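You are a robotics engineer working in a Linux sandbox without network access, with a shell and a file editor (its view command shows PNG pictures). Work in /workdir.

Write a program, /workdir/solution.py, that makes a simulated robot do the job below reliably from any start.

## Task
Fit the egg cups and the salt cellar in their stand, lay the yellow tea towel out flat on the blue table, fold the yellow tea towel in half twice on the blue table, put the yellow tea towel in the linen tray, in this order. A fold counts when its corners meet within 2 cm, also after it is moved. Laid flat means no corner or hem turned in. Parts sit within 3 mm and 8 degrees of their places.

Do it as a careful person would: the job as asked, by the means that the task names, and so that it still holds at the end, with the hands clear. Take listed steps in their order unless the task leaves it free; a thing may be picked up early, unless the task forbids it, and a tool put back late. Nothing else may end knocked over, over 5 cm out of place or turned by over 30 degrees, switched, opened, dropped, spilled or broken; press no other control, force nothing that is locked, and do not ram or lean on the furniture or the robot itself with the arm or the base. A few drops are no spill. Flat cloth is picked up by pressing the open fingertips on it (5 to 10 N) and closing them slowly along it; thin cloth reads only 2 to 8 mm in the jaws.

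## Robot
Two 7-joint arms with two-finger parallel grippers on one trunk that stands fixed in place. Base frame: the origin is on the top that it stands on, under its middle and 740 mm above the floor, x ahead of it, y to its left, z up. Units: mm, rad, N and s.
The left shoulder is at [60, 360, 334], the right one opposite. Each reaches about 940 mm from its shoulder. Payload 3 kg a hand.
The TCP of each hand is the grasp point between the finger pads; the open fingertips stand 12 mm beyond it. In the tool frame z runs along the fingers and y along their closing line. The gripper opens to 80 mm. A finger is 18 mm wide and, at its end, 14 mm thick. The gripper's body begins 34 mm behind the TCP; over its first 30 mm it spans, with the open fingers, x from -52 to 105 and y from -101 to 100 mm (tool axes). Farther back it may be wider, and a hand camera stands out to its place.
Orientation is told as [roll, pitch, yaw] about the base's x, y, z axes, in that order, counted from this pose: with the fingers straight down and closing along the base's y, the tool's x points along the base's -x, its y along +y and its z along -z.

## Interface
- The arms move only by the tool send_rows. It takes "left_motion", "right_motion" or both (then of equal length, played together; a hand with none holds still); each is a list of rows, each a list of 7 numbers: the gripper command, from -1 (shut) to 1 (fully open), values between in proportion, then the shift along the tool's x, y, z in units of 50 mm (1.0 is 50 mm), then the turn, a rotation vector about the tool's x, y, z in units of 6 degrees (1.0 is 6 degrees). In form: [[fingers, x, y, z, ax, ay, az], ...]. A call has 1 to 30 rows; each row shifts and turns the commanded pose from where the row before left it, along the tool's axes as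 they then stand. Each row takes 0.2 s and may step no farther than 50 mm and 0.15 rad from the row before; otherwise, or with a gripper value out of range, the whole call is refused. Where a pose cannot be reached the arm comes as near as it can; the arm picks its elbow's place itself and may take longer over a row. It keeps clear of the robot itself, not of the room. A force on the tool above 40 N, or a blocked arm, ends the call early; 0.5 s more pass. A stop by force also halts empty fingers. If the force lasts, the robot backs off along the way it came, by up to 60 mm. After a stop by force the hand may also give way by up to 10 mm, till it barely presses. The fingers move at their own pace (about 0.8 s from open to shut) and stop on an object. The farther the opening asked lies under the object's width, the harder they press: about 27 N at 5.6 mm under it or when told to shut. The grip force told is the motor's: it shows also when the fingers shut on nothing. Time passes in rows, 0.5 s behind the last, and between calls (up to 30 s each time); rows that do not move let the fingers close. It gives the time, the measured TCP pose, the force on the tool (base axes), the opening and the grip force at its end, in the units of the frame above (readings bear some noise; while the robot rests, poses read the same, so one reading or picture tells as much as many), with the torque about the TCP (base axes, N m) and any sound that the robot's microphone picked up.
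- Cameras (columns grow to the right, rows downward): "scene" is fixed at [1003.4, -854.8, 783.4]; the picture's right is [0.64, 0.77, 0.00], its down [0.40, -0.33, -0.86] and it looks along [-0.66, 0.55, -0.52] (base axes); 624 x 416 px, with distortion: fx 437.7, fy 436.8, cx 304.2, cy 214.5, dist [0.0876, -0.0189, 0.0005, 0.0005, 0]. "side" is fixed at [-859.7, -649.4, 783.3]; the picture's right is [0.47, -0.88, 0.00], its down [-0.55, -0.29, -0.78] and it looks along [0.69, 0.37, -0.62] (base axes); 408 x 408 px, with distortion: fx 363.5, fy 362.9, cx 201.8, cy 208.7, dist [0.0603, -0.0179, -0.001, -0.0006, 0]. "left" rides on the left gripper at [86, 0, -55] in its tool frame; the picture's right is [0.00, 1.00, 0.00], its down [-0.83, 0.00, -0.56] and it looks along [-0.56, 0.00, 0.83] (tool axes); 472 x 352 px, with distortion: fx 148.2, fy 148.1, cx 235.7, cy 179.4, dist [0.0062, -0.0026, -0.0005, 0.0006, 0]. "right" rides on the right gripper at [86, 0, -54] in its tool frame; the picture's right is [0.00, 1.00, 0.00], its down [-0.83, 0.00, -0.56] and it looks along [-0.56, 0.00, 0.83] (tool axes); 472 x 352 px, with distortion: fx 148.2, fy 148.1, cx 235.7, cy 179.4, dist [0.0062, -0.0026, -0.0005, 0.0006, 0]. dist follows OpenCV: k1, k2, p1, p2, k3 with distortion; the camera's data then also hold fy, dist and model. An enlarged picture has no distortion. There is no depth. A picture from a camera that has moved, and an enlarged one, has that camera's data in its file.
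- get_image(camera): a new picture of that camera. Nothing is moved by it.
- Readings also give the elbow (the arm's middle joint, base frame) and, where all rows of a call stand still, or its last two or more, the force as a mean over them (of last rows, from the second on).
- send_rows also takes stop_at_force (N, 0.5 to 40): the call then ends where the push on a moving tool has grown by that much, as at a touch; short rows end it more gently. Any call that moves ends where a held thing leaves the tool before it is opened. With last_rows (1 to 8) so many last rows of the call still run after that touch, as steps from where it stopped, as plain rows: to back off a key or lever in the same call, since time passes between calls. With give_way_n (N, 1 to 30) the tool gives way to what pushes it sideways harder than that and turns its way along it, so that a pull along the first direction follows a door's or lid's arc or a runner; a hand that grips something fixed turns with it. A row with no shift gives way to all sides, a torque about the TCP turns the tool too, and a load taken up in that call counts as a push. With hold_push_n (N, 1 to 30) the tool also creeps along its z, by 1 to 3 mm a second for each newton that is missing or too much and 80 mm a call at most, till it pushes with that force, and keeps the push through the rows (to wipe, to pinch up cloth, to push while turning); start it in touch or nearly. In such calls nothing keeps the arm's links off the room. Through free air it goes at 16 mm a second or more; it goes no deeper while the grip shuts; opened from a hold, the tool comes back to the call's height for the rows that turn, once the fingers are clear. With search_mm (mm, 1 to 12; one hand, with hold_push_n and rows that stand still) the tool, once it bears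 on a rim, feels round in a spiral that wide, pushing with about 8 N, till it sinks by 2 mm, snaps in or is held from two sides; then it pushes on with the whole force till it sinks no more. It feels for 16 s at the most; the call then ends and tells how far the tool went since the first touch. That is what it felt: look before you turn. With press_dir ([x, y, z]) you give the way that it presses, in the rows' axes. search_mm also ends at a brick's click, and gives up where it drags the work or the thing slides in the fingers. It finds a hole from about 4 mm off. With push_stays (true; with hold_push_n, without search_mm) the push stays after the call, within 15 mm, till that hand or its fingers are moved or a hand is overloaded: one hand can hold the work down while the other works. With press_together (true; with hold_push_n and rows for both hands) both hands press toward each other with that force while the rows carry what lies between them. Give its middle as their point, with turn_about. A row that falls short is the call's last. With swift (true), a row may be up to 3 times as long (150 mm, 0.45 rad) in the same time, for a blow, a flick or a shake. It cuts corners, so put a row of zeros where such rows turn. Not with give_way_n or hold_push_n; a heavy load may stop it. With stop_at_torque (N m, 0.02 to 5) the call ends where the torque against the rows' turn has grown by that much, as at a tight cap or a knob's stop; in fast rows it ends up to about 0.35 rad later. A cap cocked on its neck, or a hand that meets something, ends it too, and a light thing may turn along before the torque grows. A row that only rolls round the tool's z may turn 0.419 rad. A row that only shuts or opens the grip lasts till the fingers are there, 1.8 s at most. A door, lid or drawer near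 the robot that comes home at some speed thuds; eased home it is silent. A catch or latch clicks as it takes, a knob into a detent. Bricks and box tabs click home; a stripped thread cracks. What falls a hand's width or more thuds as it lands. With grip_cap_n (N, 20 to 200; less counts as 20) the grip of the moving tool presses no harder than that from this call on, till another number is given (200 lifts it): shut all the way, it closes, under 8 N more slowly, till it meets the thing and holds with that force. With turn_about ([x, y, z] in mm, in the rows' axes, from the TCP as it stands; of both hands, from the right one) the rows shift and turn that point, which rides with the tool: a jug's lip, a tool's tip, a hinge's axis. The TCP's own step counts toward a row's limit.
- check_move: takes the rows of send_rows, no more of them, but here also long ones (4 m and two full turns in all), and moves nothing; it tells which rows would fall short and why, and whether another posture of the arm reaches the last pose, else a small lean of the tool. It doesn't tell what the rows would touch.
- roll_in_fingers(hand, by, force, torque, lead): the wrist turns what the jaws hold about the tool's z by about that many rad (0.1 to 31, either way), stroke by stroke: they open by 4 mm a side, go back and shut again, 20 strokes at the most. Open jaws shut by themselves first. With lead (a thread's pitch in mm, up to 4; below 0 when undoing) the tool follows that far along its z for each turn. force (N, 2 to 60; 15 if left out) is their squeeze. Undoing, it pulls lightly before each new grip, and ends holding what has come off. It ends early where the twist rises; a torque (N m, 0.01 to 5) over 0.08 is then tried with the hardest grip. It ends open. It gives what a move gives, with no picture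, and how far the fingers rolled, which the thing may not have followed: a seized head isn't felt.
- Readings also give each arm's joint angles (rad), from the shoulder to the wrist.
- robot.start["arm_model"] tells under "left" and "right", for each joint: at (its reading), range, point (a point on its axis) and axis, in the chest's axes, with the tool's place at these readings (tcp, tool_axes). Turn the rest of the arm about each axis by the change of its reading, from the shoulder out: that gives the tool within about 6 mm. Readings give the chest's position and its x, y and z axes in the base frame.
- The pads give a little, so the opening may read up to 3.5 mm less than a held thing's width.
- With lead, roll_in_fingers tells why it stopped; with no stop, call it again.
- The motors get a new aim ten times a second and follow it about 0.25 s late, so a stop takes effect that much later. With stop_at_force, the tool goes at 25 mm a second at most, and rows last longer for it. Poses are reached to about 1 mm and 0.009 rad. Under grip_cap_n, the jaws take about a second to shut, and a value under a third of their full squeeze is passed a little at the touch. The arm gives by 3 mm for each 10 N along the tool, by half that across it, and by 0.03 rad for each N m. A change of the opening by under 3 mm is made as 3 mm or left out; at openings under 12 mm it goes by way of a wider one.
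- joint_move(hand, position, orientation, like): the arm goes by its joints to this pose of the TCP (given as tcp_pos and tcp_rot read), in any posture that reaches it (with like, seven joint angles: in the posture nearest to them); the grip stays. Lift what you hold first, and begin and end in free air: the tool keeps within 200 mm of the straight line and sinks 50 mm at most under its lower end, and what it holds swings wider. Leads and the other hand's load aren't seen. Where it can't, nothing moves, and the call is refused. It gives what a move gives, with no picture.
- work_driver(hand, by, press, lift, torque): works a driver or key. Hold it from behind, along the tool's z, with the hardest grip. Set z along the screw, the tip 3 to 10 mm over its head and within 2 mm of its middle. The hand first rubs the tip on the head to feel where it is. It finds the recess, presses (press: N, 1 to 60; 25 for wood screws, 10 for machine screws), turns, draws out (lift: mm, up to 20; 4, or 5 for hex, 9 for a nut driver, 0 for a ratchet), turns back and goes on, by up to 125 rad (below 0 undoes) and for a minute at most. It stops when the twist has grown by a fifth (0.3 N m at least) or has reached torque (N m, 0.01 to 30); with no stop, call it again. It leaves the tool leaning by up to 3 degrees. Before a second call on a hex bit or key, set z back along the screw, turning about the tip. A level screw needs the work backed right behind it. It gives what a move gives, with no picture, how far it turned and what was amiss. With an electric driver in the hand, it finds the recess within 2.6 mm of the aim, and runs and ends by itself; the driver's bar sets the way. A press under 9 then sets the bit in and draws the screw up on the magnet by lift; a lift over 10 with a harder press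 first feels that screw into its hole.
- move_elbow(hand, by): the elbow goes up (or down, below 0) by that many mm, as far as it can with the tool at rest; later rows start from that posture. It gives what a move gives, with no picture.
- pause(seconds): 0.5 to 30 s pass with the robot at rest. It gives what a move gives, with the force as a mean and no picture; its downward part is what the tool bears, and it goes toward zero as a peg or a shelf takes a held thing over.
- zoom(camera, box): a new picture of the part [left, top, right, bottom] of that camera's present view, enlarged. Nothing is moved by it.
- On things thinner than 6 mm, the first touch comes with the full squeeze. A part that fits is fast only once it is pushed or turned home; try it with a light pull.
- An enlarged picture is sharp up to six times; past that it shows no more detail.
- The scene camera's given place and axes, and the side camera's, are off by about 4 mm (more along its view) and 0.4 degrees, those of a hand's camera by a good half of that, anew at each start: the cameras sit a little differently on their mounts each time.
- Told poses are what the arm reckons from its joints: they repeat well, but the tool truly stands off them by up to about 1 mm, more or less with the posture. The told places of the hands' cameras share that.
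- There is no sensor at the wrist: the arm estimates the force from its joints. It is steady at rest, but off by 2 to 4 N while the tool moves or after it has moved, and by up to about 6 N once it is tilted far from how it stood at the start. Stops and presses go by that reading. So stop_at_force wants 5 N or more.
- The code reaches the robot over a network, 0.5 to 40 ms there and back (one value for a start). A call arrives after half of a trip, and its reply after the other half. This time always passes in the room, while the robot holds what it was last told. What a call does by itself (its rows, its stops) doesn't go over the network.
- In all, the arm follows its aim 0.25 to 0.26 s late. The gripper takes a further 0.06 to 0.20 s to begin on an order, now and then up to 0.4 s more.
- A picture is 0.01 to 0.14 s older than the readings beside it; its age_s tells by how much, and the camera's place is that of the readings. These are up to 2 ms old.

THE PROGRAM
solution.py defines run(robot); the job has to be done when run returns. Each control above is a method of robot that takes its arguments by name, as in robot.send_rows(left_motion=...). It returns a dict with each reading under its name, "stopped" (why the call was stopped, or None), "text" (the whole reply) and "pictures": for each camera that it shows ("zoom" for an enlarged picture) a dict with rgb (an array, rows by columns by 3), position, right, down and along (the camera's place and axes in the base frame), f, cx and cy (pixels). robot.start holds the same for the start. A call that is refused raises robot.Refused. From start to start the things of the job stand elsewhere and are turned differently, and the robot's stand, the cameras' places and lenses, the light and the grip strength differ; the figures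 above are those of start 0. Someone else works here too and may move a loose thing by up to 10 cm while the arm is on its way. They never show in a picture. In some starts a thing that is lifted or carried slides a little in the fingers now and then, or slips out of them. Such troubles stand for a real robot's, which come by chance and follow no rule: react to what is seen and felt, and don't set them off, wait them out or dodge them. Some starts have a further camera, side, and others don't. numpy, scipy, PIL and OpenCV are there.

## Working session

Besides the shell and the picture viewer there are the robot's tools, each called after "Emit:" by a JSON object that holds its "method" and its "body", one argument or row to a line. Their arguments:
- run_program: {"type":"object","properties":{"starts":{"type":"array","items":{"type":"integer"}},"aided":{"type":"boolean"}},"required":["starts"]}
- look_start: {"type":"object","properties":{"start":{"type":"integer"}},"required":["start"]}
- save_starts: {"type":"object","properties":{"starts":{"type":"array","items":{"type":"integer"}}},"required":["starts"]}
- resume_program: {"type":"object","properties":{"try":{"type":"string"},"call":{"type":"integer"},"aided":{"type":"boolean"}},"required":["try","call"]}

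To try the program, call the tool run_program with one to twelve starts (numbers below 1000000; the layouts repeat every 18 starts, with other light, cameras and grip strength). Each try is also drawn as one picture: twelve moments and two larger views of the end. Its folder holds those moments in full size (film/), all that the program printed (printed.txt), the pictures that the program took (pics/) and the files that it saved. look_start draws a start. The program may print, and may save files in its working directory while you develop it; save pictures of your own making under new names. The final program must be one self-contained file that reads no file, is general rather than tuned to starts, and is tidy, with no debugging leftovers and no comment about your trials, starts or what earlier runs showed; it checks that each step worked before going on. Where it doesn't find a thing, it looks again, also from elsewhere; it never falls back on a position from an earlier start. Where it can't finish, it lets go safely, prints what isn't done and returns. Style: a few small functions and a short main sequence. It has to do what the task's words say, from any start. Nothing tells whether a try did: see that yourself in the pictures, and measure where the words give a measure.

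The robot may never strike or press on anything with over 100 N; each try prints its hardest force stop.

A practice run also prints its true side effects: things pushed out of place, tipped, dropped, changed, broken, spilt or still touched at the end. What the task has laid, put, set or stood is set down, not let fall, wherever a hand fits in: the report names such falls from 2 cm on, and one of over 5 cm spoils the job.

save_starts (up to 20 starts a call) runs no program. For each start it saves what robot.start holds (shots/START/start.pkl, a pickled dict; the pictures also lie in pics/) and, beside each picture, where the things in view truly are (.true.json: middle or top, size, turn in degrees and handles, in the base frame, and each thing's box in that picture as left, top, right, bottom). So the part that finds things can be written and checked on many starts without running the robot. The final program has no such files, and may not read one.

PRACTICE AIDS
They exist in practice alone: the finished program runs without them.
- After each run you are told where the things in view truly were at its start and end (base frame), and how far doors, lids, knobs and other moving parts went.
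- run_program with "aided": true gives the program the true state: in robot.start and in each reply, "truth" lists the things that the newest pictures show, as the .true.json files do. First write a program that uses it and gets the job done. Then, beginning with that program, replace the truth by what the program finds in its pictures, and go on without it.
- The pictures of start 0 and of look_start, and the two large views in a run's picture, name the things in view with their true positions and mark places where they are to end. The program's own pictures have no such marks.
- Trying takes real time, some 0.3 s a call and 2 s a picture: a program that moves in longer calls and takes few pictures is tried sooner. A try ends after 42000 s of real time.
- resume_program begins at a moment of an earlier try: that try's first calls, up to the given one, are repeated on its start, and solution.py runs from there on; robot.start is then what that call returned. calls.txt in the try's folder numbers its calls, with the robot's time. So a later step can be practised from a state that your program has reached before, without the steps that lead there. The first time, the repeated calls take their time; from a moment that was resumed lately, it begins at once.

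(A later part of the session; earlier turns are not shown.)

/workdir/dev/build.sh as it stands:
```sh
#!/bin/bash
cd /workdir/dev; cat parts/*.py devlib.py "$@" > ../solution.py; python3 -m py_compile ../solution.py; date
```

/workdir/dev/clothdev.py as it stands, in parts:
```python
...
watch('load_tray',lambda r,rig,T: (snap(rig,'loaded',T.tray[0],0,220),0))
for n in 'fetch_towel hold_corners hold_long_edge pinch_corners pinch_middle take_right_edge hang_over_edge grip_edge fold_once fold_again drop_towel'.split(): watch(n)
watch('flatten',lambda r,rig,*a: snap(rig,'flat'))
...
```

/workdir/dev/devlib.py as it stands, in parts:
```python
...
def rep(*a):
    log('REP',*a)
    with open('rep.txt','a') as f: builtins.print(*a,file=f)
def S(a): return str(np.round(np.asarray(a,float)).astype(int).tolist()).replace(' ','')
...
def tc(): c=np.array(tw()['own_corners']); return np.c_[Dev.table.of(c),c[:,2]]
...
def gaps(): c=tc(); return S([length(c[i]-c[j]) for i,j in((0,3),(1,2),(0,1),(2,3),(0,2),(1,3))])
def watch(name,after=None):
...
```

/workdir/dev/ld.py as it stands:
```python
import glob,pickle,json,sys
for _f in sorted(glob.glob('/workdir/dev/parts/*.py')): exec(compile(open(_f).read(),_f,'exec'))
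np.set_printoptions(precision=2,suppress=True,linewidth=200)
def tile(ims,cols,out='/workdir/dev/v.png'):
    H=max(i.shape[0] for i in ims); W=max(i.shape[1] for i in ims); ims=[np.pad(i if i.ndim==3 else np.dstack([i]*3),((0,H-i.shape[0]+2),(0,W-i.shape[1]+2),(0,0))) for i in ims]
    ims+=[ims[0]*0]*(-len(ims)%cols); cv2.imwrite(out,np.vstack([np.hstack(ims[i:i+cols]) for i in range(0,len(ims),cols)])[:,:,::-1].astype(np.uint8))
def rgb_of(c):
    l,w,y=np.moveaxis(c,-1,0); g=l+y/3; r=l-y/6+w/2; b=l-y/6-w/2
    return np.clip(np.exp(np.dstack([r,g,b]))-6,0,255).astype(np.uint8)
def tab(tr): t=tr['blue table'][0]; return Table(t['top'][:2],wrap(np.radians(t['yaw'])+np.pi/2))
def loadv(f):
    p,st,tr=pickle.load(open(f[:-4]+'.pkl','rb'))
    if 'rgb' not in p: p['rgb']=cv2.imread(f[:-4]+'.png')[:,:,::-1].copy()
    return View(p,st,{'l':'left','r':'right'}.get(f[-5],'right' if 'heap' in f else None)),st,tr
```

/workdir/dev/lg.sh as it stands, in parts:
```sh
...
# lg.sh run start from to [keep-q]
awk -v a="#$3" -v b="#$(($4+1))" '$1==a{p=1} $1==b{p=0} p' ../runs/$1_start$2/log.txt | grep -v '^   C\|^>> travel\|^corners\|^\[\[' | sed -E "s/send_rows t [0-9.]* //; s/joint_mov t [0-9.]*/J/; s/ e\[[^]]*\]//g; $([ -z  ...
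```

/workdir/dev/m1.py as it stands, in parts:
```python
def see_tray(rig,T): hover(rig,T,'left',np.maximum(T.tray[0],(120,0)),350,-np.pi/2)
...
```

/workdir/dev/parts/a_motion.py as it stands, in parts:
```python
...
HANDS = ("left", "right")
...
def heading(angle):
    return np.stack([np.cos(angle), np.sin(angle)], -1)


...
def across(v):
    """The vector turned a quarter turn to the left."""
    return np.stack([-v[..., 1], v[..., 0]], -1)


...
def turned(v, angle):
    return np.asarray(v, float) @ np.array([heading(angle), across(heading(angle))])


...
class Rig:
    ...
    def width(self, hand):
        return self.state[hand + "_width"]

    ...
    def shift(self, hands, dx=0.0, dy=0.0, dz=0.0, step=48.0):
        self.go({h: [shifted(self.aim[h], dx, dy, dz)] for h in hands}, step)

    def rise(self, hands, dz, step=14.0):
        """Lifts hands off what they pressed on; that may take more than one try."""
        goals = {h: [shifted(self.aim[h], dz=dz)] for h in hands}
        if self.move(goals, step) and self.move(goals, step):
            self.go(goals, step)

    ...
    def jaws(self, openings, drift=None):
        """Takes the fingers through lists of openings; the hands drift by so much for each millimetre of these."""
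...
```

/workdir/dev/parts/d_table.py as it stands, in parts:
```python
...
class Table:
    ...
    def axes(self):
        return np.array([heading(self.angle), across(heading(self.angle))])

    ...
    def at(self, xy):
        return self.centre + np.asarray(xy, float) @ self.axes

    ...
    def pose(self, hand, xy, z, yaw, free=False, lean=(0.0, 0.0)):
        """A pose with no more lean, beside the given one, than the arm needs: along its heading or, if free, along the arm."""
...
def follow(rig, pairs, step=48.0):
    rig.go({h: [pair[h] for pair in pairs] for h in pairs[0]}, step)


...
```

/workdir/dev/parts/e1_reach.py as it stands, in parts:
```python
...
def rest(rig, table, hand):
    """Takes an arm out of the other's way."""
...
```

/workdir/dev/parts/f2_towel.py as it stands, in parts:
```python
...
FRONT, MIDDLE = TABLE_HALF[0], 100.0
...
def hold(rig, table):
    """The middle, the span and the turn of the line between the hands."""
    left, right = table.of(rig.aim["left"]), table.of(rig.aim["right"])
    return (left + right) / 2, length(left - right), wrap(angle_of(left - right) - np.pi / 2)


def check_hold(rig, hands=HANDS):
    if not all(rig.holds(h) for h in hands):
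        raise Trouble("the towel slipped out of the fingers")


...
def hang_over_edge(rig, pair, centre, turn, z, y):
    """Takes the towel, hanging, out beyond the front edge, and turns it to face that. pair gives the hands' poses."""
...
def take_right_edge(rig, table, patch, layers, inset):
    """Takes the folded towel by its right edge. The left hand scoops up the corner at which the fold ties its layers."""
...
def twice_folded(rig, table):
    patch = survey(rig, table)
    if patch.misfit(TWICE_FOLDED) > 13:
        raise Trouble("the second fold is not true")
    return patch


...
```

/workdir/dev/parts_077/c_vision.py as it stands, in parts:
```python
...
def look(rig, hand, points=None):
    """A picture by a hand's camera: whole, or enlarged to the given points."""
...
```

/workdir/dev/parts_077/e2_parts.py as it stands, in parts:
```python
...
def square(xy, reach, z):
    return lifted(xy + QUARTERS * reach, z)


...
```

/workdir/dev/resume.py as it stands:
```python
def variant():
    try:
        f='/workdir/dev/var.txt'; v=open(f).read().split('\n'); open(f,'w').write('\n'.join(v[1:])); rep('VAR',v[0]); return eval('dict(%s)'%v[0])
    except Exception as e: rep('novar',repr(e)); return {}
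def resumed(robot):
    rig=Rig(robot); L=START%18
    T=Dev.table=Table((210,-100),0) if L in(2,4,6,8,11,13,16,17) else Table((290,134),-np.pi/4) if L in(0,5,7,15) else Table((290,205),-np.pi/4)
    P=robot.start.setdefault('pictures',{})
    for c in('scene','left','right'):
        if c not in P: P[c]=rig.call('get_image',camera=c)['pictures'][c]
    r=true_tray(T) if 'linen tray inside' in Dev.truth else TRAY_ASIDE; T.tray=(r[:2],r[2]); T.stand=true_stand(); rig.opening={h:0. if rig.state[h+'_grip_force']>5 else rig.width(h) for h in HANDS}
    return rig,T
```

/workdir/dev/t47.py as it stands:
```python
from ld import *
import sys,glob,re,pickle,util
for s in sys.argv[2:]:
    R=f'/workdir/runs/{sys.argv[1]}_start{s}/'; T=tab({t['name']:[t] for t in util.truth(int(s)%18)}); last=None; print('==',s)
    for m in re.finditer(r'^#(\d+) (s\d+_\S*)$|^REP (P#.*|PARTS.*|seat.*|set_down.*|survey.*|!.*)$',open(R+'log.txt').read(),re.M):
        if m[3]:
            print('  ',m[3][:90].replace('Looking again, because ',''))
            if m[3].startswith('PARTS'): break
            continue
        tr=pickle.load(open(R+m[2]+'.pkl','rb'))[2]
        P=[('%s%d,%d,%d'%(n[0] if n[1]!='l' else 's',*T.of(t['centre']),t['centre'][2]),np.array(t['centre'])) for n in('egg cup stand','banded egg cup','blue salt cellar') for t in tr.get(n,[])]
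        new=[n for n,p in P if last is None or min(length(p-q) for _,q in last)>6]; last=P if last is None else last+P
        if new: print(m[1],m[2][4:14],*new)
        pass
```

```bash
cd /workdir/dev; cat > e50.py <<'E'
def ident():
    C=tc(); return C[ORDER]
def show(n,C,hang=False,turned_=True):
    M=C.mean(0); D=C-M
    if hang: rep(n,'len',S(-D[:,1]),'wid',S(-D[:,2]),'out',S(D[:,0]),'z%d'%M[2])
    else: rep(n,'G%d'%max(eval(gaps())),'len',S(-D[:,1] if turned_ else D[:,0]),'wid',S(D[:,0] if turned_ else D[:,1]),'z',S(C[:,2]),'at',S(M[:2]))
watch('take_right_edge',lambda r,rig,*a: rep('grips',rig.width('left'),rig.width('right')))
def load2(rig,table,dy=0.,lw=(0.22,0.32,0.5),la=(0.2,0.29,0.45),top=225,slack=5,inset=22.,ll=-0.2,ys=(0,.4,1),prof=None,fin=None):
    take_right_edge(rig, table, twice_folded(rig, table), 3, inset)
    (centre, span, turn), (middle, angle) = hold(rig, table), table.tray
    aside = 114 - span / 2
    def pair(xy, z, turn):
        way = heading(np.pi / 2 + turn); f=lambda v: np.interp(z,(35,90,top),v)
        return {"left": table.pose("left", xy + way * (span - slack) / 2, z, turn - np.pi / 2, True, ll * way),
                "right": table.pose("right", xy - way * (span - slack) / 2, z, turn+dy*f(ys), True, f(lw)*way+f(la)*across(way))}
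    follow(rig, [pair(centre + (-20, 70), top, turn)], 30.0)
    hang_over_edge(rig, pair, centre + (-20, 70), turn, top, middle[1] + aside); show('HG',ident(),True)
    follow(rig, [pair((x, middle[1] + aside), z, 0.0) for x, z in prof or ((FRONT + 55, 93), (FRONT - 10, 75), (270, 55), (190, 60))], 28.0); show('DG',ident())
    follow(rig, [pair(middle + turned((aside, inward), angle), z, angle - np.pi / 2)
                 for inward, z in fin or ((-145, 75), (-80, 85), (10, 70), (49, 48), (62, 34))], 20.0)
    check_hold(rig)
    rig.jaws({"left": [30.0], "right": [56.0]})
    rig.rise(HANDS, 36)
    rig.shift(HANDS, *70 * table.axes[0], 80)
@guarded
def run(robot):
    global ORDER
    V=variant(); rig,T=resumed(robot); ORDER={193:[2,1,0,3]}.get(START) or list(np.argsort(tc()[:,2])); show('DR',ident(),turned_=False)
    load2(rig,T,**V); show('LD',ident()); rest(rig,T,'right'); see_tray(rig,T); c=tc().mean(0); look(rig,'left',square(T.at(c[:2]+[-35,35]),75,10))
E
./build.sh cupdev.py clothdev.py resume.py e50.py; printf 'dy=-0.75,lw=(.22,.25,.25),la=(.2,.2,.2)\ndy=-0.75,lw=(.22,.25,.25),la=(.2,.2,.2)\n' > var.txt
```

```text
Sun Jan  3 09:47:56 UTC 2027
```

Emit:
{"method": "resume_program", "body": {
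  "try": "079_start200",
  "call": 408,
  "aided": true
}}

```text
start 200: the program ran to its end; ended at 722 s after 36 calls; force stops 1, the hardest at 60 N; side effects: none; picture: runs/080_start200/film.png
truly, at the start (base frame, mm): egg cup stand middle [474.0, -502.0, 8.0], turned 95.0 degrees; banded egg cup middle [326.0, -532.0, 26.0], turned 41.0 degrees; banded egg cup middle [531.0, -319.0, 26.0], turned 13.0 degrees; banded egg cup middle [199.0, -373.0, 26.0], turned -37.0 degrees; banded egg cup middle [390.0, -382.0, 26.0], turned -21.0 degrees; blue salt cellar middle [168.0, -447.0, 35.0], turned 1.0 degrees; yellow tea towel middle [144.0, -906.0, 22.0], its own corners [[250.0, -788.0, 1.0], [199.0, -888.0, 1.0], [-10.0, -908.0, 1.0], [239.0, -1020.0, 1.0]], 25% lying open; blue table top [210.0, -100.0, 0.0], turned -90.0 degrees; linen tray inside top [361.0, 365.0, 5.0], turned -89.0 degrees; plastic plant pot middle [-85.0, -910.0, 60.0], turned -90.0 degrees; succulent middle [-85.0, -570.0, 53.0], turned 160.0 degrees
truly, at the end (base frame, mm): egg cup stand middle [474.0, -502.0, 8.0], turned 95.0 degrees; banded egg cup middle [438.0, -545.0, 34.0], turned 41.0 degrees; banded egg cup middle [510.0, -459.0, 34.0], turned -18.0 degrees; banded egg cup middle [517.0, -538.0, 34.0], turned -45.0 degrees; banded egg cup middle [432.0, -465.0, 34.0], turned -21.0 degrees; blue salt cellar middle [474.0, -501.0, 43.0], turned -16.0 degrees; yellow tea towel middle [207.0, -1.0, 9.0], its own corners [[282.0, -124.0, 6.0], [287.0, -118.0, 20.0], [299.0, -120.0, 13.0], [297.0, -117.0, 10.0]], 26% lying open; blue table top [210.0, -100.0, 0.0], turned -90.0 degrees; linen tray inside top [210.0, -4.0, 5.0], turned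 0.0 degrees; linen tray middle [210.0, -4.0, 15.0], turned 180.0 degrees
```

Emit:
{"method": "resume_program", "body": {
  "try": "079_start193",
  "call": 478,
  "aided": true
}}

```text
start 193: the program ran to its end; ended at 767 s after 7 calls; force stops 0; side effects: none; picture: runs/081_start193/film.png
truly, at the start (base frame, mm): egg cup stand middle [510.0, -509.0, 8.0], turned -167.0 degrees; banded egg cup middle [175.0, -594.0, 26.0], turned 159.0 degrees; banded egg cup middle [462.0, -260.0, 26.0], turned 62.0 degrees; banded egg cup middle [235.0, -393.0, 26.0], turned 125.0 degrees; banded egg cup middle [363.0, -316.0, 26.0], turned 142.0 degrees; blue salt cellar middle [332.0, -459.0, 35.0], turned -106.0 degrees; yellow tea towel middle [178.0, -908.0, 21.0], its own corners [[310.0, -830.0, 1.0], [237.0, -905.0, 1.0], [114.0, -849.0, 3.0], [222.0, -1005.0, 12.0]], 21% lying open; blue table top [210.0, -100.0, 0.0], turned -90.0 degrees; linen tray inside top [366.0, 241.0, 5.0], turned -113.0 degrees
truly, at the end (base frame, mm): egg cup stand middle [510.0, -510.0, 8.0], turned -167.0 degrees; banded egg cup middle [559.0, -540.0, 34.0], turned 69.0 degrees; banded egg cup middle [480.0, -554.0, 37.0], turned 13.0 degrees; banded egg cup middle [541.0, -462.0, 34.0], turned -116.0 degrees; banded egg cup middle [463.0, -480.0, 34.0], turned -8.0 degrees; blue salt cellar middle [510.0, -510.0, 43.0], turned 74.0 degrees; yellow tea towel middle [497.0, -71.0, 9.0], its own corners [[617.0, 104.0, -58.0], [605.0, -67.0, 20.0], [311.0, -173.0, 14.0], [442.0, -167.0, 1.0]], 29% lying open; blue table top [210.0, -100.0, 0.0], turned -90.0 degrees; linen tray inside top [210.0, -3.0, 5.0], turned 0.0 degrees; linen tray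 middle [210.0, -3.0, 15.0], turned -180.0 degrees
```

```bash
ls /workdir/runs | tail -3
```

```text
079_start208
080_start200
081_start193
```

```bash
cd /workdir/runs; cat 080_start200/rep.txt | cut -c1-150; grep -E '^(seat|survey)' 079_start193/rep.txt; cd ../dev; python3 t47.py 079 193 196 197 198 200 208 195 201 203 2>&1 | cut -c1-200
```

```text
VAR dy=-0.75,lw=(.22,.25,.25),la=(.2,.2,.2)
DR G20 len [-2,-1,1,1] wid [-1,-2,4,-2] z [-7,-6,-5,13] at [393,201]
sv#7 A0.22
ptak l11.5/29
grips 11.5 6.1
HG len [6,0,0,-6] wid [-11,9,7,-4] out [-8,-2,-1,12] z104
DG G16 len [4,-3,0,-1] wid [-8,5,8,-5] z [1,2,3,13] at [326,-24]
LD G19 len [4,-3,0,-2] wid [-9,6,8,-4] z [6,10,13,20] at [82,-22]
survey #3 t9 True stand [2,0] seated 0 c1 c2 c1 c1 s0
seat #23 r p0.2 1 off 1 z34
survey #37 t62 True stand [3,0] seated 1 c1 c1 c1 s2
seat #56 r p0.4 2 off 1 z34
seat #78 r p0.2 3 off 2 z34
seat #99 r p0.2 4 off 1 z34
seat #119 r p0.2 5 off 0 z43
survey #123 t174 True stand [1,1] seated 5
== 193
3 survey_par e300,-409,8 b-35,-494,26 b252,-160,26 b25,-293,26 b153,-216,26 s122,-359,35
   survey #3 t9 True stand [2,0] seated 0 c1 c2 c1 c1 s0
15 refit_stan b251,-380,114
18 seat_part_ b253,-379,52
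23 refit_stan b253,-380,34
   seat #23 r p0.2 1 off 1 z34
   P#31 the part is not in the fingers
33 survey_par b183,-195,26
   survey #37 t62 True stand [3,0] seated 1 c1 c1 c1 s2
48 refit_stan b272,-456,114
51 seat_part_ b272,-457,52
56 refit_stan b271,-458,34
   seat #56 r p0.4 2 off 1 z34
70 refit_stan b330,-361,114
73 seat_part_ b330,-361,52
78 refit_stan b331,-361,34
   seat #78 r p0.2 3 off 2 z34
91 refit_stan b348,-438,114
94 seat_part_ b349,-440,52
99 refit_stan b349,-439,34
   seat #99 r p0.2 4 off 1 z34
111 refit_stan s302,-410,124
114 seat_part_ s300,-411,61
119 refit_stan s300,-410,43
   seat #119 r p0.2 5 off 0 z43
   survey #123 t174 True stand [1,1] seated 5
   !55 N  #277 pinch_tip
   !57 N  #400 pinch_middle
== 196
3 survey_par e251,-403,8 b101,-371,26 b201,-174,26 b213,-254,26 b73,-512,26 s23,-383,35
   survey #3 t7 True stand [4,-3] seated 0 c4 c3 c3 c2 s2
17 refit_stan b196,-390,113
20 seat_part_ b196,-390,51
25 refit_stan b197,-390,34
   seat #25 r p0.4 1 off 1 z34
35 refit_stan b262,-350,115
38 seat_part_ b268,-349,53
55 refit_stan b265,-348,34
   seat #56 r p0.4 2 off 0 z34
67 refit_stan b237,-458,112
70 seat_part_ b237,-458,51
75 refit_stan b237,-457,34
   seat #75 r p0.4 3 off 1 z34
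87 refit_stan b306,-416,115
90 seat_part_ b307,-418,53
107 refit_stan b307,-416,34
   seat #107 r p0.2 4 off 1 z34
   set_down #123 r p0.8
127 look_close s203,-52,35
135 refit_stan s252,-404,123
138 seat_part_ s252,-403,62
143 refit_stan s252,-402,43
   seat #143 r p0.2 5 off 1 z43
   survey #145 t166 True stand [4,-3] seated 5
   !50 N  #243 pinch_tip
   !56 N  #245 pinch_tip
   P#333 Beginning again with the towel, because a corner of the towel cannot be picked up
   !48 N  #473 pinch_corners
   !42 N  #522 pinch_corners
   !45 N  #524 pinch_corners
   !50 N  #526 pinch_corners
== 197
3 survey_par e266,-364,8 b296,-239,26 b157,-521,26 b104,-290,26 b97,-413,26 s227,-188,35
   survey #5 t14 True stand [2,2] seated 0 c3 c3 c3 c2 s2
15 refit_stan b225,-321,115
18 seat_part_ b227,-323,52
23 refit_stan b227,-325,34
   seat #23 r p0.4 1 off 1 z34
   P#30 the part is not in the fingers
32 survey_par b51,-456,26
   survey #36 t64 True stand [1,2] seated 1 c3 c4 c4 s3
48 refit_stan b224,-400,114
51 seat_part_ b226,-404,52
56 refit_stan b227,-404,34
   seat #56 r p0.2 2 off 1 z34
67 refit_stan b306,-324,114
70 seat_part_ b307,-324,53
75 refit_stan b307,-325,34
   seat #75 r p0.0 3 off 1 z34
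87 refit_stan b306,-402,113
90 seat_part_ b307,-404,52
95 refit_stan b306,-404,34
   seat #95 r p0.2 4 off 0 z34
107 refit_stan s268,-363,123
110 seat_part_ s266,-366,61
115 refit_stan s266,-364,43
   seat #115 r p0.2 5 off 0 z43
   survey #117 t167 True stand [2,2] seated 5
   P#199 Beginning again with the towel, because the towel slipped out of the fingers
   P#289 Beginning again with the towel, because the towel does not lie flat
   P#628 The job is not done: the towel does not lie folded within the tray
== 198
3 survey_par e279,-371,8 b9,-194,26 b136,-275,26 b-4,-344,26 b76,-393,26 s224,-88,35
   survey #3 t10 True stand [-1,-1] seated 0 c3 c2 c1 c3 s2
17 refit_stan e302,-337,8
29 refit_stan b273,-386,113
32 seat_part_ b274,-386,52
37 refit_stan b274,-386,34
   seat #37 l p0.2 1 off 1 z34
50 refit_stan b253,-309,114
53 seat_part_ b252,-307,53
58 refit_stan b252,-309,34
   seat #58 l p0.2 2 off 1 z34
70 refit_stan b349,-367,113
73 seat_part_ b352,-362,53
90 refit_stan b352,-364,34
   seat #90 l p0.4 3 off 1 z34
101 refit_stan b330,-287,115
104 seat_part_ b331,-284,53
121 refit_stan b333,-287,34
   seat #122 l p0.2 4 off 2 z34
134 refit_stan s303,-337,124
137 seat_part_ s304,-336,62
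142 refit_stan s304,-337,43
   seat #142 l p0.0 5 off 1 z43
   survey #147 t176 True stand [0,-1] seated 5
   !60 N  #176 fetch_towel
   !50 N  #325 pinch_corners
   !50 N  #328 pinch_corners
   !56 N  #475 pinch_corners
   !63 N  #594 pinch_corners
   !51 N  #595 pinch_corners
   P#619 Beginning again with the towel, because the towel does not lie flat
   !54 N  #689 pinch_corners
   !58 N  #714 pinch_corners
   P#734 Beginning again with the towel, because the towel does not lie flat
   !63 N  #832 pinch_corners
   !52 N  #834 pinch_corners
   !66 N  #860 pinch_middle
== 200
3 survey_par e264,-402,8 b116,-432,26 b321,-219,26 b-11,-273,26 b180,-282,26 s-42,-347,35
   survey #3 t7 True stand [-4,1] seated 0 c4 c2 c3 c2 s3
13 refit_stan b217,-365,113
16 seat_part_ b221,-364,53
21 refit_stan b222,-365,34
   seat #21 r p0.4 1 off 1 z34
31 refit_stan b224,-443,114
34 seat_part_ b227,-444,52
39 refit_stan b228,-445,34
   seat #39 r p0.4 2 off 0 z34
50 refit_stan b298,-357,113
53 seat_part_ b300,-358,52
58 refit_stan b300,-359,34
   seat #58 r p0.0 3 off 0 z34
   set_down #73 r p1.0
77 look_close b211,-51,26
   P#79 the fingers met something on their way to an egg cup
83 survey_par b202,5,26
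   survey #87 t117 True stand [-2,1] seated 3 c2 s2
98 refit_stan b305,-438,114
101 seat_part_ b307,-439,54
106 refit_stan b307,-438,34
   seat #106 r p0.0 4 off 0 z34
   set_down #121 r p1.0
125 look_close s213,-47,35
133 refit_stan s264,-396,124
136 seat_part_ s263,-403,62
141 refit_stan s264,-401,43
   seat #141 r p0.2 5 off 1 z43
   survey #145 t204 True stand [-3,1] seated 5
   !60 N  #323 pinch_middle
== 208
3 survey_par e229,-413,8 b-42,-520,26 b113,-402,26 b299,-103,26 b127,-267,26 s206,-200,35
   survey #3 t9 True stand [-4,-2] seated 0 c2 c2 c3 c2 s3
16 refit_stan e223,-371,8
29 refit_stan b259,-415,114
32 seat_part_ b261,-414,52
37 refit_stan b261,-414,34
   seat #37 l p0.4 1 off 1 z34
48 refit_stan b177,-413,113
51 seat_part_ b181,-410,52
56 refit_stan b181,-410,34
   seat #56 l p0.2 2 off 1 z34
68 refit_stan b265,-337,114
71 seat_part_ b266,-334,52
76 refit_stan b265,-333,34
   seat #76 l p0.0 3 off 1 z34
93 refit_stan b189,-333,114
96 seat_part_ b184,-331,51
101 refit_stan b183,-330,34
   seat #101 r p0.2 4 off 1 z34
114 refit_stan s226,-370,123
117 seat_part_ s221,-372,61
122 refit_stan s222,-372,43
   seat #122 l p0.2 5 off 0 z43
   survey #125 t177 True stand [-3,-1] seated 5
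   !49 N  #155 fetch_towel
   P#240 Beginning again with the towel, because the hands do not hold the long edge of the t
   !65 N  #382 pinch_middle
   !47 N  #383 pinch_middle
   P#503 The job is not done: the towel does not lie folded within the tray
== 195
3 survey_par e287,-373,8 b198,-204,26 b166,-327,26 b62,-417,26 b33,-277,26 s125,-201,35
   survey #3 t10 True stand [-1,-6] seated 0 c2 c3 c2 c2 s5
17 refit_stan e311,-341,8
29 refit_stan b272,-383,113
32 seat_part_ b271,-381,53
37 refit_stan b271,-380,34
   seat #37 l p0.2 1 off 1 z34
51 refit_stan b354,-384,115
54 seat_part_ b350,-382,53
59 refit_stan b350,-381,34
   seat #59 l p0.2 2 off 1 z34
72 refit_stan b275,-302,114
75 seat_part_ b272,-301,52
80 refit_stan b272,-301,34
   seat #80 l p0.2 3 off 1 z34
91 refit_stan b359,-304,113
94 seat_part_ b353,-301,52
99 refit_stan b352,-303,34
   seat #99 l p0.0 4 off 1 z34
110 refit_stan s311,-342,123
113 seat_part_ s311,-341,61
118 refit_stan s311,-341,43
   seat #118 l p0.0 5 off 0 z43
   survey #124 t162 True stand [-3,-2] seated 5
   !59 N  #153 fetch_towel
   !49 N  #155 fetch_towel
   P#230 Beginning again with the towel, because a corner of the towel cannot be picked up
   !60 N  #326 pinch_middle
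   !47 N  #327 pinch_middle
   !48 N  #329 pinch_middle
   P#348 Beginning again with the towel, because the first fold is not true
   !65 N  #485 pinch_corners
   !51 N  #486 pinch_corners
   !53 N  #547 pinch_middle
   !53 N  #549 pinch_middle
   P#565 Beginning again with the towel, because the first fold is not true
   !59 N  #827 pinch_middle
   P#842 Beginning again with the towel, because the first fold is not true
   P#858 The job is not done: the towel is not folded and in the tray
== 201
3 survey_par e265,-398,8 b57,-354,26 b305,-156,26 b77,-470,26 b-107,-219,26 s261,-56,35
   survey #3 t10 True stand [0,-1] seated 0 c4 c2 c2 c3 s6
17 refit_stan e272,-358,8
28 refit_stan b242,-406,114
31 seat_part_ b241,-407,52
36 refit_stan b243,-406,34
   seat #36 l p0.2 1 off 2 z34
48 refit_stan b318,-391,115
51 seat_part_ b321,-388,52
56 refit_stan b321,-388,34
   seat #56 l p0.2 2 off 1 z34
   P#63 the fingers met something on their way to an egg cup
69 survey_par b31,-501,26
   survey #75 t116 True stand [3,1] seated 2 c1 c2 s5
92 refit_stan b225,-328,115
95 seat_part_ b224,-328,53
112 refit_stan b226,-327,34
   seat #112 l p0.4 3 off 2 z34
126 refit_stan b303,-310,115
129 seat_part_ b304,-311,53
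134 refit_stan b304,-311,34
   seat #134 l p0.2 4 off 1 z34
146 refit_stan s273,-358,122
149 seat_part_ s272,-359,61
154 refit_stan s273,-358,43
   seat #154 l p0.2 5 off 0 z43
   survey #157 t231 True stand [3,-1] seated 5
   !56 N  #386 pinch_middle
   P#425 Beginning again with the towel, because a hand cannot get to its place
   P#620 Beginning again with the towel, because two corners of the towel cannot be got
   !42 N  #709 pinch_tip
   P#799 Beginning again with the towel, because the hands do not hold the long edge of the t
== 203
3 survey_par e265,-342,8 b-31,-490,26 b121,-362,26 b205,-204,26 b4,-401,26 s-74,-122,35
   survey #3 t9 True stand [-1,2] seated 0 c2 c4 c4 c5 s3
17 refit_stan e274,-325,8
28 refit_stan b230,-360,114
31 seat_part_ b228,-358,52
36 refit_stan b229,-357,34
   seat #36 l p0.2 1 off 1 z34
49 refit_stan b303,-374,114
52 seat_part_ b307,-371,51
57 refit_stan b309,-371,34
   seat #57 l p0.2 2 off 1 z34
82 refit_stan b241,-282,114
85 seat_part_ b241,-277,53
90 refit_stan b241,-278,34
   seat #90 l p0.2 3 off 1 z34
129 look_close b-9,-584,26
   P#129 an egg cup is no longer where it was
   survey #139 t261 True stand [0,2] seated 3 c4 s3
   set_down #155 r p0.8
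160 look_close b197,-48,26
168 refit_stan b321,-292,114
171 seat_part_ b320,-292,53
176 refit_stan b321,-291,34
   seat #176 l p0.0 4 off 1 z34
194 refit_stan s272,-325,123
197 seat_part_ s273,-324,61
202 refit_stan s275,-325,43
   seat #202 l p0.2 5 off 1 z43
   survey #205 t378 True stand [-1,2] seated 5
   !52 N  #512 pinch_corners
   !45 N  #643 pinch_corners
   P#685 Beginning again with the towel, because the towel does not lie flat
   !49 N  #830 pinch_corners
   !48 N  #832 pinch_corners
   !54 N  #930 pinch_corners
   !47 N  #958 pinch_corners
   !46 N  #1019 pinch_corners
   !54 N  #1021 pinch_corners
```

```bash
cd /workdir/dev; printf '%s\n' 'dy=0.' 'dy=-1.3,lw=(.22,.2,.1),la=(.2,.1,.0)' 'dy=-0.4,lw=(.35,.5,.6),la=(.2,.45,.7)' 'dy=-0.75,lw=(.22,.25,.25),la=(.2,.2,.2),top=190,slack=0' > var.txt
```

```text
(no output)
```

Emit:
{"method": "resume_program", "body": {
  "try": "079_start200",
  "call": 408,
  "aided": true
}}

```text
start 200: the program ran to its end; ended at 718 s after 36 calls; force stops 0; side effects: none; picture: runs/082_start200/film.png
truly, at the start (base frame, mm): egg cup stand middle [474.0, -502.0, 8.0], turned 95.0 degrees; banded egg cup middle [326.0, -532.0, 26.0], turned 41.0 degrees; banded egg cup middle [531.0, -319.0, 26.0], turned 13.0 degrees; banded egg cup middle [199.0, -373.0, 26.0], turned -37.0 degrees; banded egg cup middle [390.0, -382.0, 26.0], turned -21.0 degrees; blue salt cellar middle [168.0, -447.0, 35.0], turned 1.0 degrees; yellow tea towel middle [144.0, -906.0, 22.0], its own corners [[250.0, -788.0, 1.0], [199.0, -888.0, 1.0], [-10.0, -908.0, 1.0], [239.0, -1020.0, 1.0]], 25% lying open; blue table top [210.0, -100.0, 0.0], turned -90.0 degrees; linen tray inside top [361.0, 365.0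, 5.0], turned -89.0 degrees; plastic plant pot middle [-85.0, -910.0, 60.0], turned -90.0 degrees; succulent middle [-85.0, -570.0, 53.0], turned 160.0 degrees
truly, at the end (base frame, mm): egg cup stand middle [474.0, -502.0, 8.0], turned 95.0 degrees; banded egg cup middle [438.0, -545.0, 34.0], turned 41.0 degrees; banded egg cup middle [510.0, -459.0, 34.0], turned -18.0 degrees; banded egg cup middle [517.0, -538.0, 34.0], turned -45.0 degrees; banded egg cup middle [432.0, -465.0, 34.0], turned -21.0 degrees; blue salt cellar middle [474.0, -501.0, 43.0], turned -16.0 degrees; yellow tea towel middle [208.0, -2.0, 9.0], its own corners [[290.0, -125.0, 6.0], [289.0, -116.0, 19.0], [298.0, -124.0, 11.0], [295.0, -121.0, 9.0]], 26% lying open; blue table top [210.0, -100.0, 0.0], turned -90.0 degrees; linen tray inside top [210.0, -4.0, 5.0], turned 0.0 degrees; linen tray middle [210.0, -4.0, 15.0], turned 180.0 degrees
```

Emit:
{"method": "resume_program", "body": {
  "try": "079_start200",
  "call": 408,
  "aided": true
}}

```text
start 200: the program ran to its end; ended at 719 s after 39 calls; force stops 0; side effects: none; picture: runs/083_start200/film.png
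truly, at the start (base frame, mm): egg cup stand middle [474.0, -502.0, 8.0], turned 95.0 degrees; banded egg cup middle [326.0, -532.0, 26.0], turned 41.0 degrees; banded egg cup middle [531.0, -319.0, 26.0], turned 13.0 degrees; banded egg cup middle [199.0, -373.0, 26.0], turned -37.0 degrees; banded egg cup middle [390.0, -382.0, 26.0], turned -21.0 degrees; blue salt cellar middle [168.0, -447.0, 35.0], turned 1.0 degrees; yellow tea towel middle [144.0, -906.0, 22.0], its own corners [[250.0, -788.0, 1.0], [199.0, -888.0, 1.0], [-10.0, -908.0, 1.0], [239.0, -1020.0, 1.0]], 25% lying open; blue table top [210.0, -100.0, 0.0], turned -90.0 degrees; linen tray inside top [361.0, 365.0, 5.0], turned -89.0 degrees; plastic plant pot middle [-85.0, -910.0, 60.0], turned -90.0 degrees; succulent middle [-85.0, -570.0, 53.0], turned 160.0 degrees
truly, at the end (base frame, mm): egg cup stand middle [474.0, -502.0, 8.0], turned 95.0 degrees; banded egg cup middle [438.0, -545.0, 34.0], turned 41.0 degrees; banded egg cup middle [510.0, -459.0, 34.0], turned -18.0 degrees; banded egg cup middle [517.0, -538.0, 34.0], turned -45.0 degrees; banded egg cup middle [432.0, -465.0, 34.0], turned -21.0 degrees; blue salt cellar middle [474.0, -501.0, 43.0], turned -16.0 degrees; yellow tea towel middle [204.0, -5.0, 8.0], its own corners [[280.0, -131.0, 6.0], [283.0, -120.0, 19.0], [290.0, -129.0, 12.0], [288.0, -129.0, 9.0]], 25% lying open; blue table top [210.0, -100.0, 0.0], turned -90.0 degrees; linen tray inside top [210.0, -4.0, 5.0], turned 0.0 degrees; linen tray middle [210.0, -4.0, 15.0], turned 180.0 degrees
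```

Emit:
{"method": "resume_program", "body": {
  "try": "079_start200",
  "call": 408,
  "aided": true
}}

```text
start 200: the program ran to its end; ended at 715 s after 36 calls; force stops 0; side effects: none; picture: runs/084_start200/film.png
truly, at the start (base frame, mm): egg cup stand middle [474.0, -502.0, 8.0], turned 95.0 degrees; banded egg cup middle [326.0, -532.0, 26.0], turned 41.0 degrees; banded egg cup middle [531.0, -319.0, 26.0], turned 13.0 degrees; banded egg cup middle [199.0, -373.0, 26.0], turned -37.0 degrees; banded egg cup middle [390.0, -382.0, 26.0], turned -21.0 degrees; blue salt cellar middle [168.0, -447.0, 35.0], turned 1.0 degrees; yellow tea towel middle [144.0, -906.0, 22.0], its own corners [[250.0, -788.0, 1.0], [199.0, -888.0, 1.0], [-10.0, -908.0, 1.0], [239.0, -1020.0, 1.0]], 25% lying open; blue table top [210.0, -100.0, 0.0], turned -90.0 degrees; linen tray inside top [361.0, 365.0, 5.0], turned -89.0 degrees; plastic plant pot middle [-85.0, -910.0, 60.0], turned -90.0 degrees; succulent middle [-85.0, -570.0, 53.0], turned 160.0 degrees
truly, at the end (base frame, mm): egg cup stand middle [474.0, -502.0, 8.0], turned 95.0 degrees; banded egg cup middle [438.0, -545.0, 34.0], turned 41.0 degrees; banded egg cup middle [510.0, -459.0, 34.0], turned -18.0 degrees; banded egg cup middle [517.0, -538.0, 34.0], turned -45.0 degrees; banded egg cup middle [432.0, -465.0, 34.0], turned -21.0 degrees; blue salt cellar middle [474.0, -501.0, 43.0], turned -16.0 degrees; yellow tea towel middle [208.0, -2.0, 8.0], its own corners [[286.0, -119.0, 6.0], [295.0, -119.0, 19.0], [303.0, -120.0, 11.0], [292.0, -119.0, 8.0]], 26% lying open; blue table top [210.0, -100.0, 0.0], turned -90.0 degrees; linen tray inside top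 [210.0, -4.0, 5.0], turned 0.0 degrees; linen tray middle [210.0, -4.0, 15.0], turned 180.0 degrees
```

Emit:
{"method": "resume_program", "body": {
  "try": "079_start200",
  "call": 408,
  "aided": true
}}

```text
start 200: the program ran to its end; ended at 719 s after 35 calls; force stops 0; side effects: none; picture: runs/085_start200/film.png
truly, at the start (base frame, mm): egg cup stand middle [474.0, -502.0, 8.0], turned 95.0 degrees; banded egg cup middle [326.0, -532.0, 26.0], turned 41.0 degrees; banded egg cup middle [531.0, -319.0, 26.0], turned 13.0 degrees; banded egg cup middle [199.0, -373.0, 26.0], turned -37.0 degrees; banded egg cup middle [390.0, -382.0, 26.0], turned -21.0 degrees; blue salt cellar middle [168.0, -447.0, 35.0], turned 1.0 degrees; yellow tea towel middle [144.0, -906.0, 22.0], its own corners [[250.0, -788.0, 1.0], [199.0, -888.0, 1.0], [-10.0, -908.0, 1.0], [239.0, -1020.0, 1.0]], 25% lying open; blue table top [210.0, -100.0, 0.0], turned -90.0 degrees; linen tray inside top [361.0, 365.0, 5.0], turned -89.0 degrees; plastic plant pot middle [-85.0, -910.0, 60.0], turned -90.0 degrees; succulent middle [-85.0, -570.0, 53.0], turned 160.0 degrees
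truly, at the end (base frame, mm): egg cup stand middle [474.0, -502.0, 8.0], turned 95.0 degrees; banded egg cup middle [438.0, -545.0, 34.0], turned 41.0 degrees; banded egg cup middle [510.0, -459.0, 34.0], turned -18.0 degrees; banded egg cup middle [517.0, -538.0, 34.0], turned -45.0 degrees; banded egg cup middle [432.0, -465.0, 34.0], turned -21.0 degrees; blue salt cellar middle [474.0, -501.0, 43.0], turned -16.0 degrees; yellow tea towel middle [205.0, -7.0, 9.0], its own corners [[284.0, -129.0, 6.0], [285.0, -126.0, 19.0], [294.0, -129.0, 11.0], [291.0, -126.0, 9.0]], 25% lying open; blue table top [210.0, -100.0, 0.0], turned -90.0 degrees; linen tray inside top [210.0, -4.0, 5.0], turned 0.0 degrees; linen tray middle [210.0, -4.0, 15.0], turned 180.0 degrees
```

```bash
cd /workdir/runs; for r in 082 083 084 085; do grep -vE '^(DR|sv|ptak)' ${r}_start200/rep.txt | cut -c1-150; done
```

```text
VAR dy=0.
grips 4.5 6.7
HG len [5,4,5,-14] wid [2,4,3,-8] out [-18,0,1,16] z90
DG G19 len [5,1,3,-9] wid [-4,2,5,-4] z [1,2,3,14] at [328,-20]
LD G16 len [4,-1,2,-5] wid [-3,2,5,-4] z [6,9,11,19] at [84,-24]
VAR dy=-1.3,lw=(.22,.2,.1),la=(.2,.1,.0)
grips 3.8 6.1
HG len [4,2,6,-11] wid [-6,8,2,-2] out [-12,-1,-4,17] z99
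DG G25 len [8,4,1,-13] wid [-4,1,5,-2] z [1,3,5,14] at [327,-23]
LD G17 len [4,2,2,-7] wid [-5,3,5,-2] z [6,9,12,19] at [76,-29]
VAR dy=-0.4,lw=(.35,.5,.6),la=(.2,.45,.7)
grips 11.5 7.4
HG len [-3,1,3,-1] wid [-1,1,6,-7] out [-29,-13,15,27] z80
DG G14 len [-1,-1,1,0] wid [-5,-2,8,0] z [1,3,5,10] at [324,-22]
LD G18 len [0,0,1,0] wid [-8,-2,9,1] z [6,8,11,19] at [85,-21]
VAR dy=-0.75,lw=(.22,.25,.25),la=(.2,.2,.2),top=190,slack=0
grips 8.6 6.7
HG len [3,3,1,-6] wid [-6,4,6,-4] out [-20,0,1,19] z62
DG G13 len [1,-2,2,-2] wid [-4,3,5,-3] z [1,1,3,13] at [326,-24]
LD G13 len [2,-2,1,-1] wid [-4,2,6,-4] z [6,9,11,19] at [79,-30]
```

```bash
cd /workdir/runs; awk '/^#40[1-9]|^#4[12][0-9]/{p=1} /^#426/{p=0} p' 079_start201/log.txt | grep -v '^   C' | sed -E 's/ e\[[^]]*\]//g; s/send_rows t [0-9.]*//' | cut -c1-200 | tail -22; sed -n 60,106p ../dev/parts/d_table.py
```

```text
    if length(joints_of(rig, hand) - goal) < 0.2 or travel(rig, table, hand, goal):
                                                    ~~~~~~^^^^^^^^^^^^^^^^^^^^^^^^
  File "solution.py", line 2144, in g
    try: r=f(*a,**k)
           ~^^^^^^^^
  File "solution.py", line 722, in travel
    if way and all(step_to(rig, hand, joints) for joints in way):
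               ~~~^^^^^^^^^^^^^^^^^^^^^^^^^^^^^^^^^^^^^^^^^^^^^^
  File "solution.py", line 722, in <genexpr>
    if way and all(step_to(rig, hand, joints) for joints in way):
                   ~~~~~~~^^^^^^^^^^^^^^^^^^^
  File "solution.py", line 701, in step_to
    reply = rig.call("joint_move", hand=hand, position=tcp.tolist(), orientation=angles.tolist(), like=joints.tolist())
  File "solution.py", line 2258, in dc
    r=_dc(self,name,**k); Dev.time=r.get('t',getattr(Dev,'time',0)); return r
  File "solution.py", line 2246, in capped
    if Dev.n>=CAP: rep('CAP'); raise KeyError('cap')
                               ^^^^^^^^^^^^^^^^^^^^^
KeyError: 'cap'

REP EXC #1100 KeyError('cap') ['run', 'g', 'slide_tray', 'rest', 'g', 'travel', '<genexpr>', 'step_to', 'dc', 'capped']
REAL 3991
        poses = np.tile(pose(xy, z, yaw), (len(leans), 1))
        poses[:, 4:] = leans[:, None] * heading(bearing(hand, xy) if free else yaw) + np.asarray(lean) @ self.axes
        crowding = np.maximum(0, 8 - gap(hand_balls(poses[:, :3], axes_of(poses)), self.obstacles))
        return poses[np.argmin(strain(hand, poses) + 3 * crowding + 10 * abs(leans))]

    def pair(self, centre, span, z, turn=0.0):
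        """Poses of the hands face to face: side by side, or after a quarter turn with the left one nearer."""
        way = heading(np.pi / 2 + turn) * span / 2
        poses = {h: self.pose(h, centre + SIDE[h] * way, z, turn - SIDE[h] * np.pi / 2, z > 100) for h in HANDS}
        return {h: p if span > 260 or p[4:].any() else np.r_[p[:4], 0.08 * heading(p[3])] for h, p in poses.items()}


def find_table(rig):
    """The table, on which both arms stand, and the tray on it."""
    views = [View(picture, rig.state, name if name in HANDS else None) for name, picture in rig.robot.start["pictures"].items()]
    centre, angle, _ = TABLE.find(views, lambda grid, angle: np.minimum(
        *[inside(SHOULDER[h][:2], grid, angle, TABLE_HALF) for h in HANDS]) > 20)
    table = Table(centre, angle)
    centre, angle, _ = TRAY.find(views, lambda grid, _: inside(table.of(grid), 0, 0, TABLE_HALF) > 100)
    table.tray = table.of(centre), wrap(angle - table.angle, 0, np.pi)
    return table


def follow(rig, pairs, step=48.0):
    rig.go({h: [pair[h] for pair in pairs] for h in pairs[0]}, step)


def lift(rig, table, hands, z, step=48.0):
    """Takes hands straight up, if they are lower than that."""
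    low = [h for h in hands if rig.aim[h][2] < z - 1]
    poses = {h: table.pose(h, table.of(rig.aim[h]), z, rig.aim[h][3] - table.angle) for h in low}
    if low:
        rig.go({h: [np.r_[p[:3], rig.aim[h][3], p[4:]]] for h, p in poses.items()}, step)


def swing(rig, hand, goal, radius, z):
    """Takes a hand to a pose on an arc round its own foot."""
    start = rig.aim[hand]
    first, last = bearing(hand, start), bearing(hand, goal)
    shares = np.linspace(0, 1, int(abs(last - first) / 0.45) + 2)[1:-1]
    lean = np.clip((z - 450) / 550, 0, 0.55)
    arc = [pose(SHOULDER[hand][:2] + heading(b) * radius, z, start[3] + (goal[3] - start[3]) * k, heading(b) * lean)
           for k, b in zip(shares, first + (last - first) * shares)]
    rig.go({hand: arc + [goal]})
    rig.raise_elbows([hand])
```

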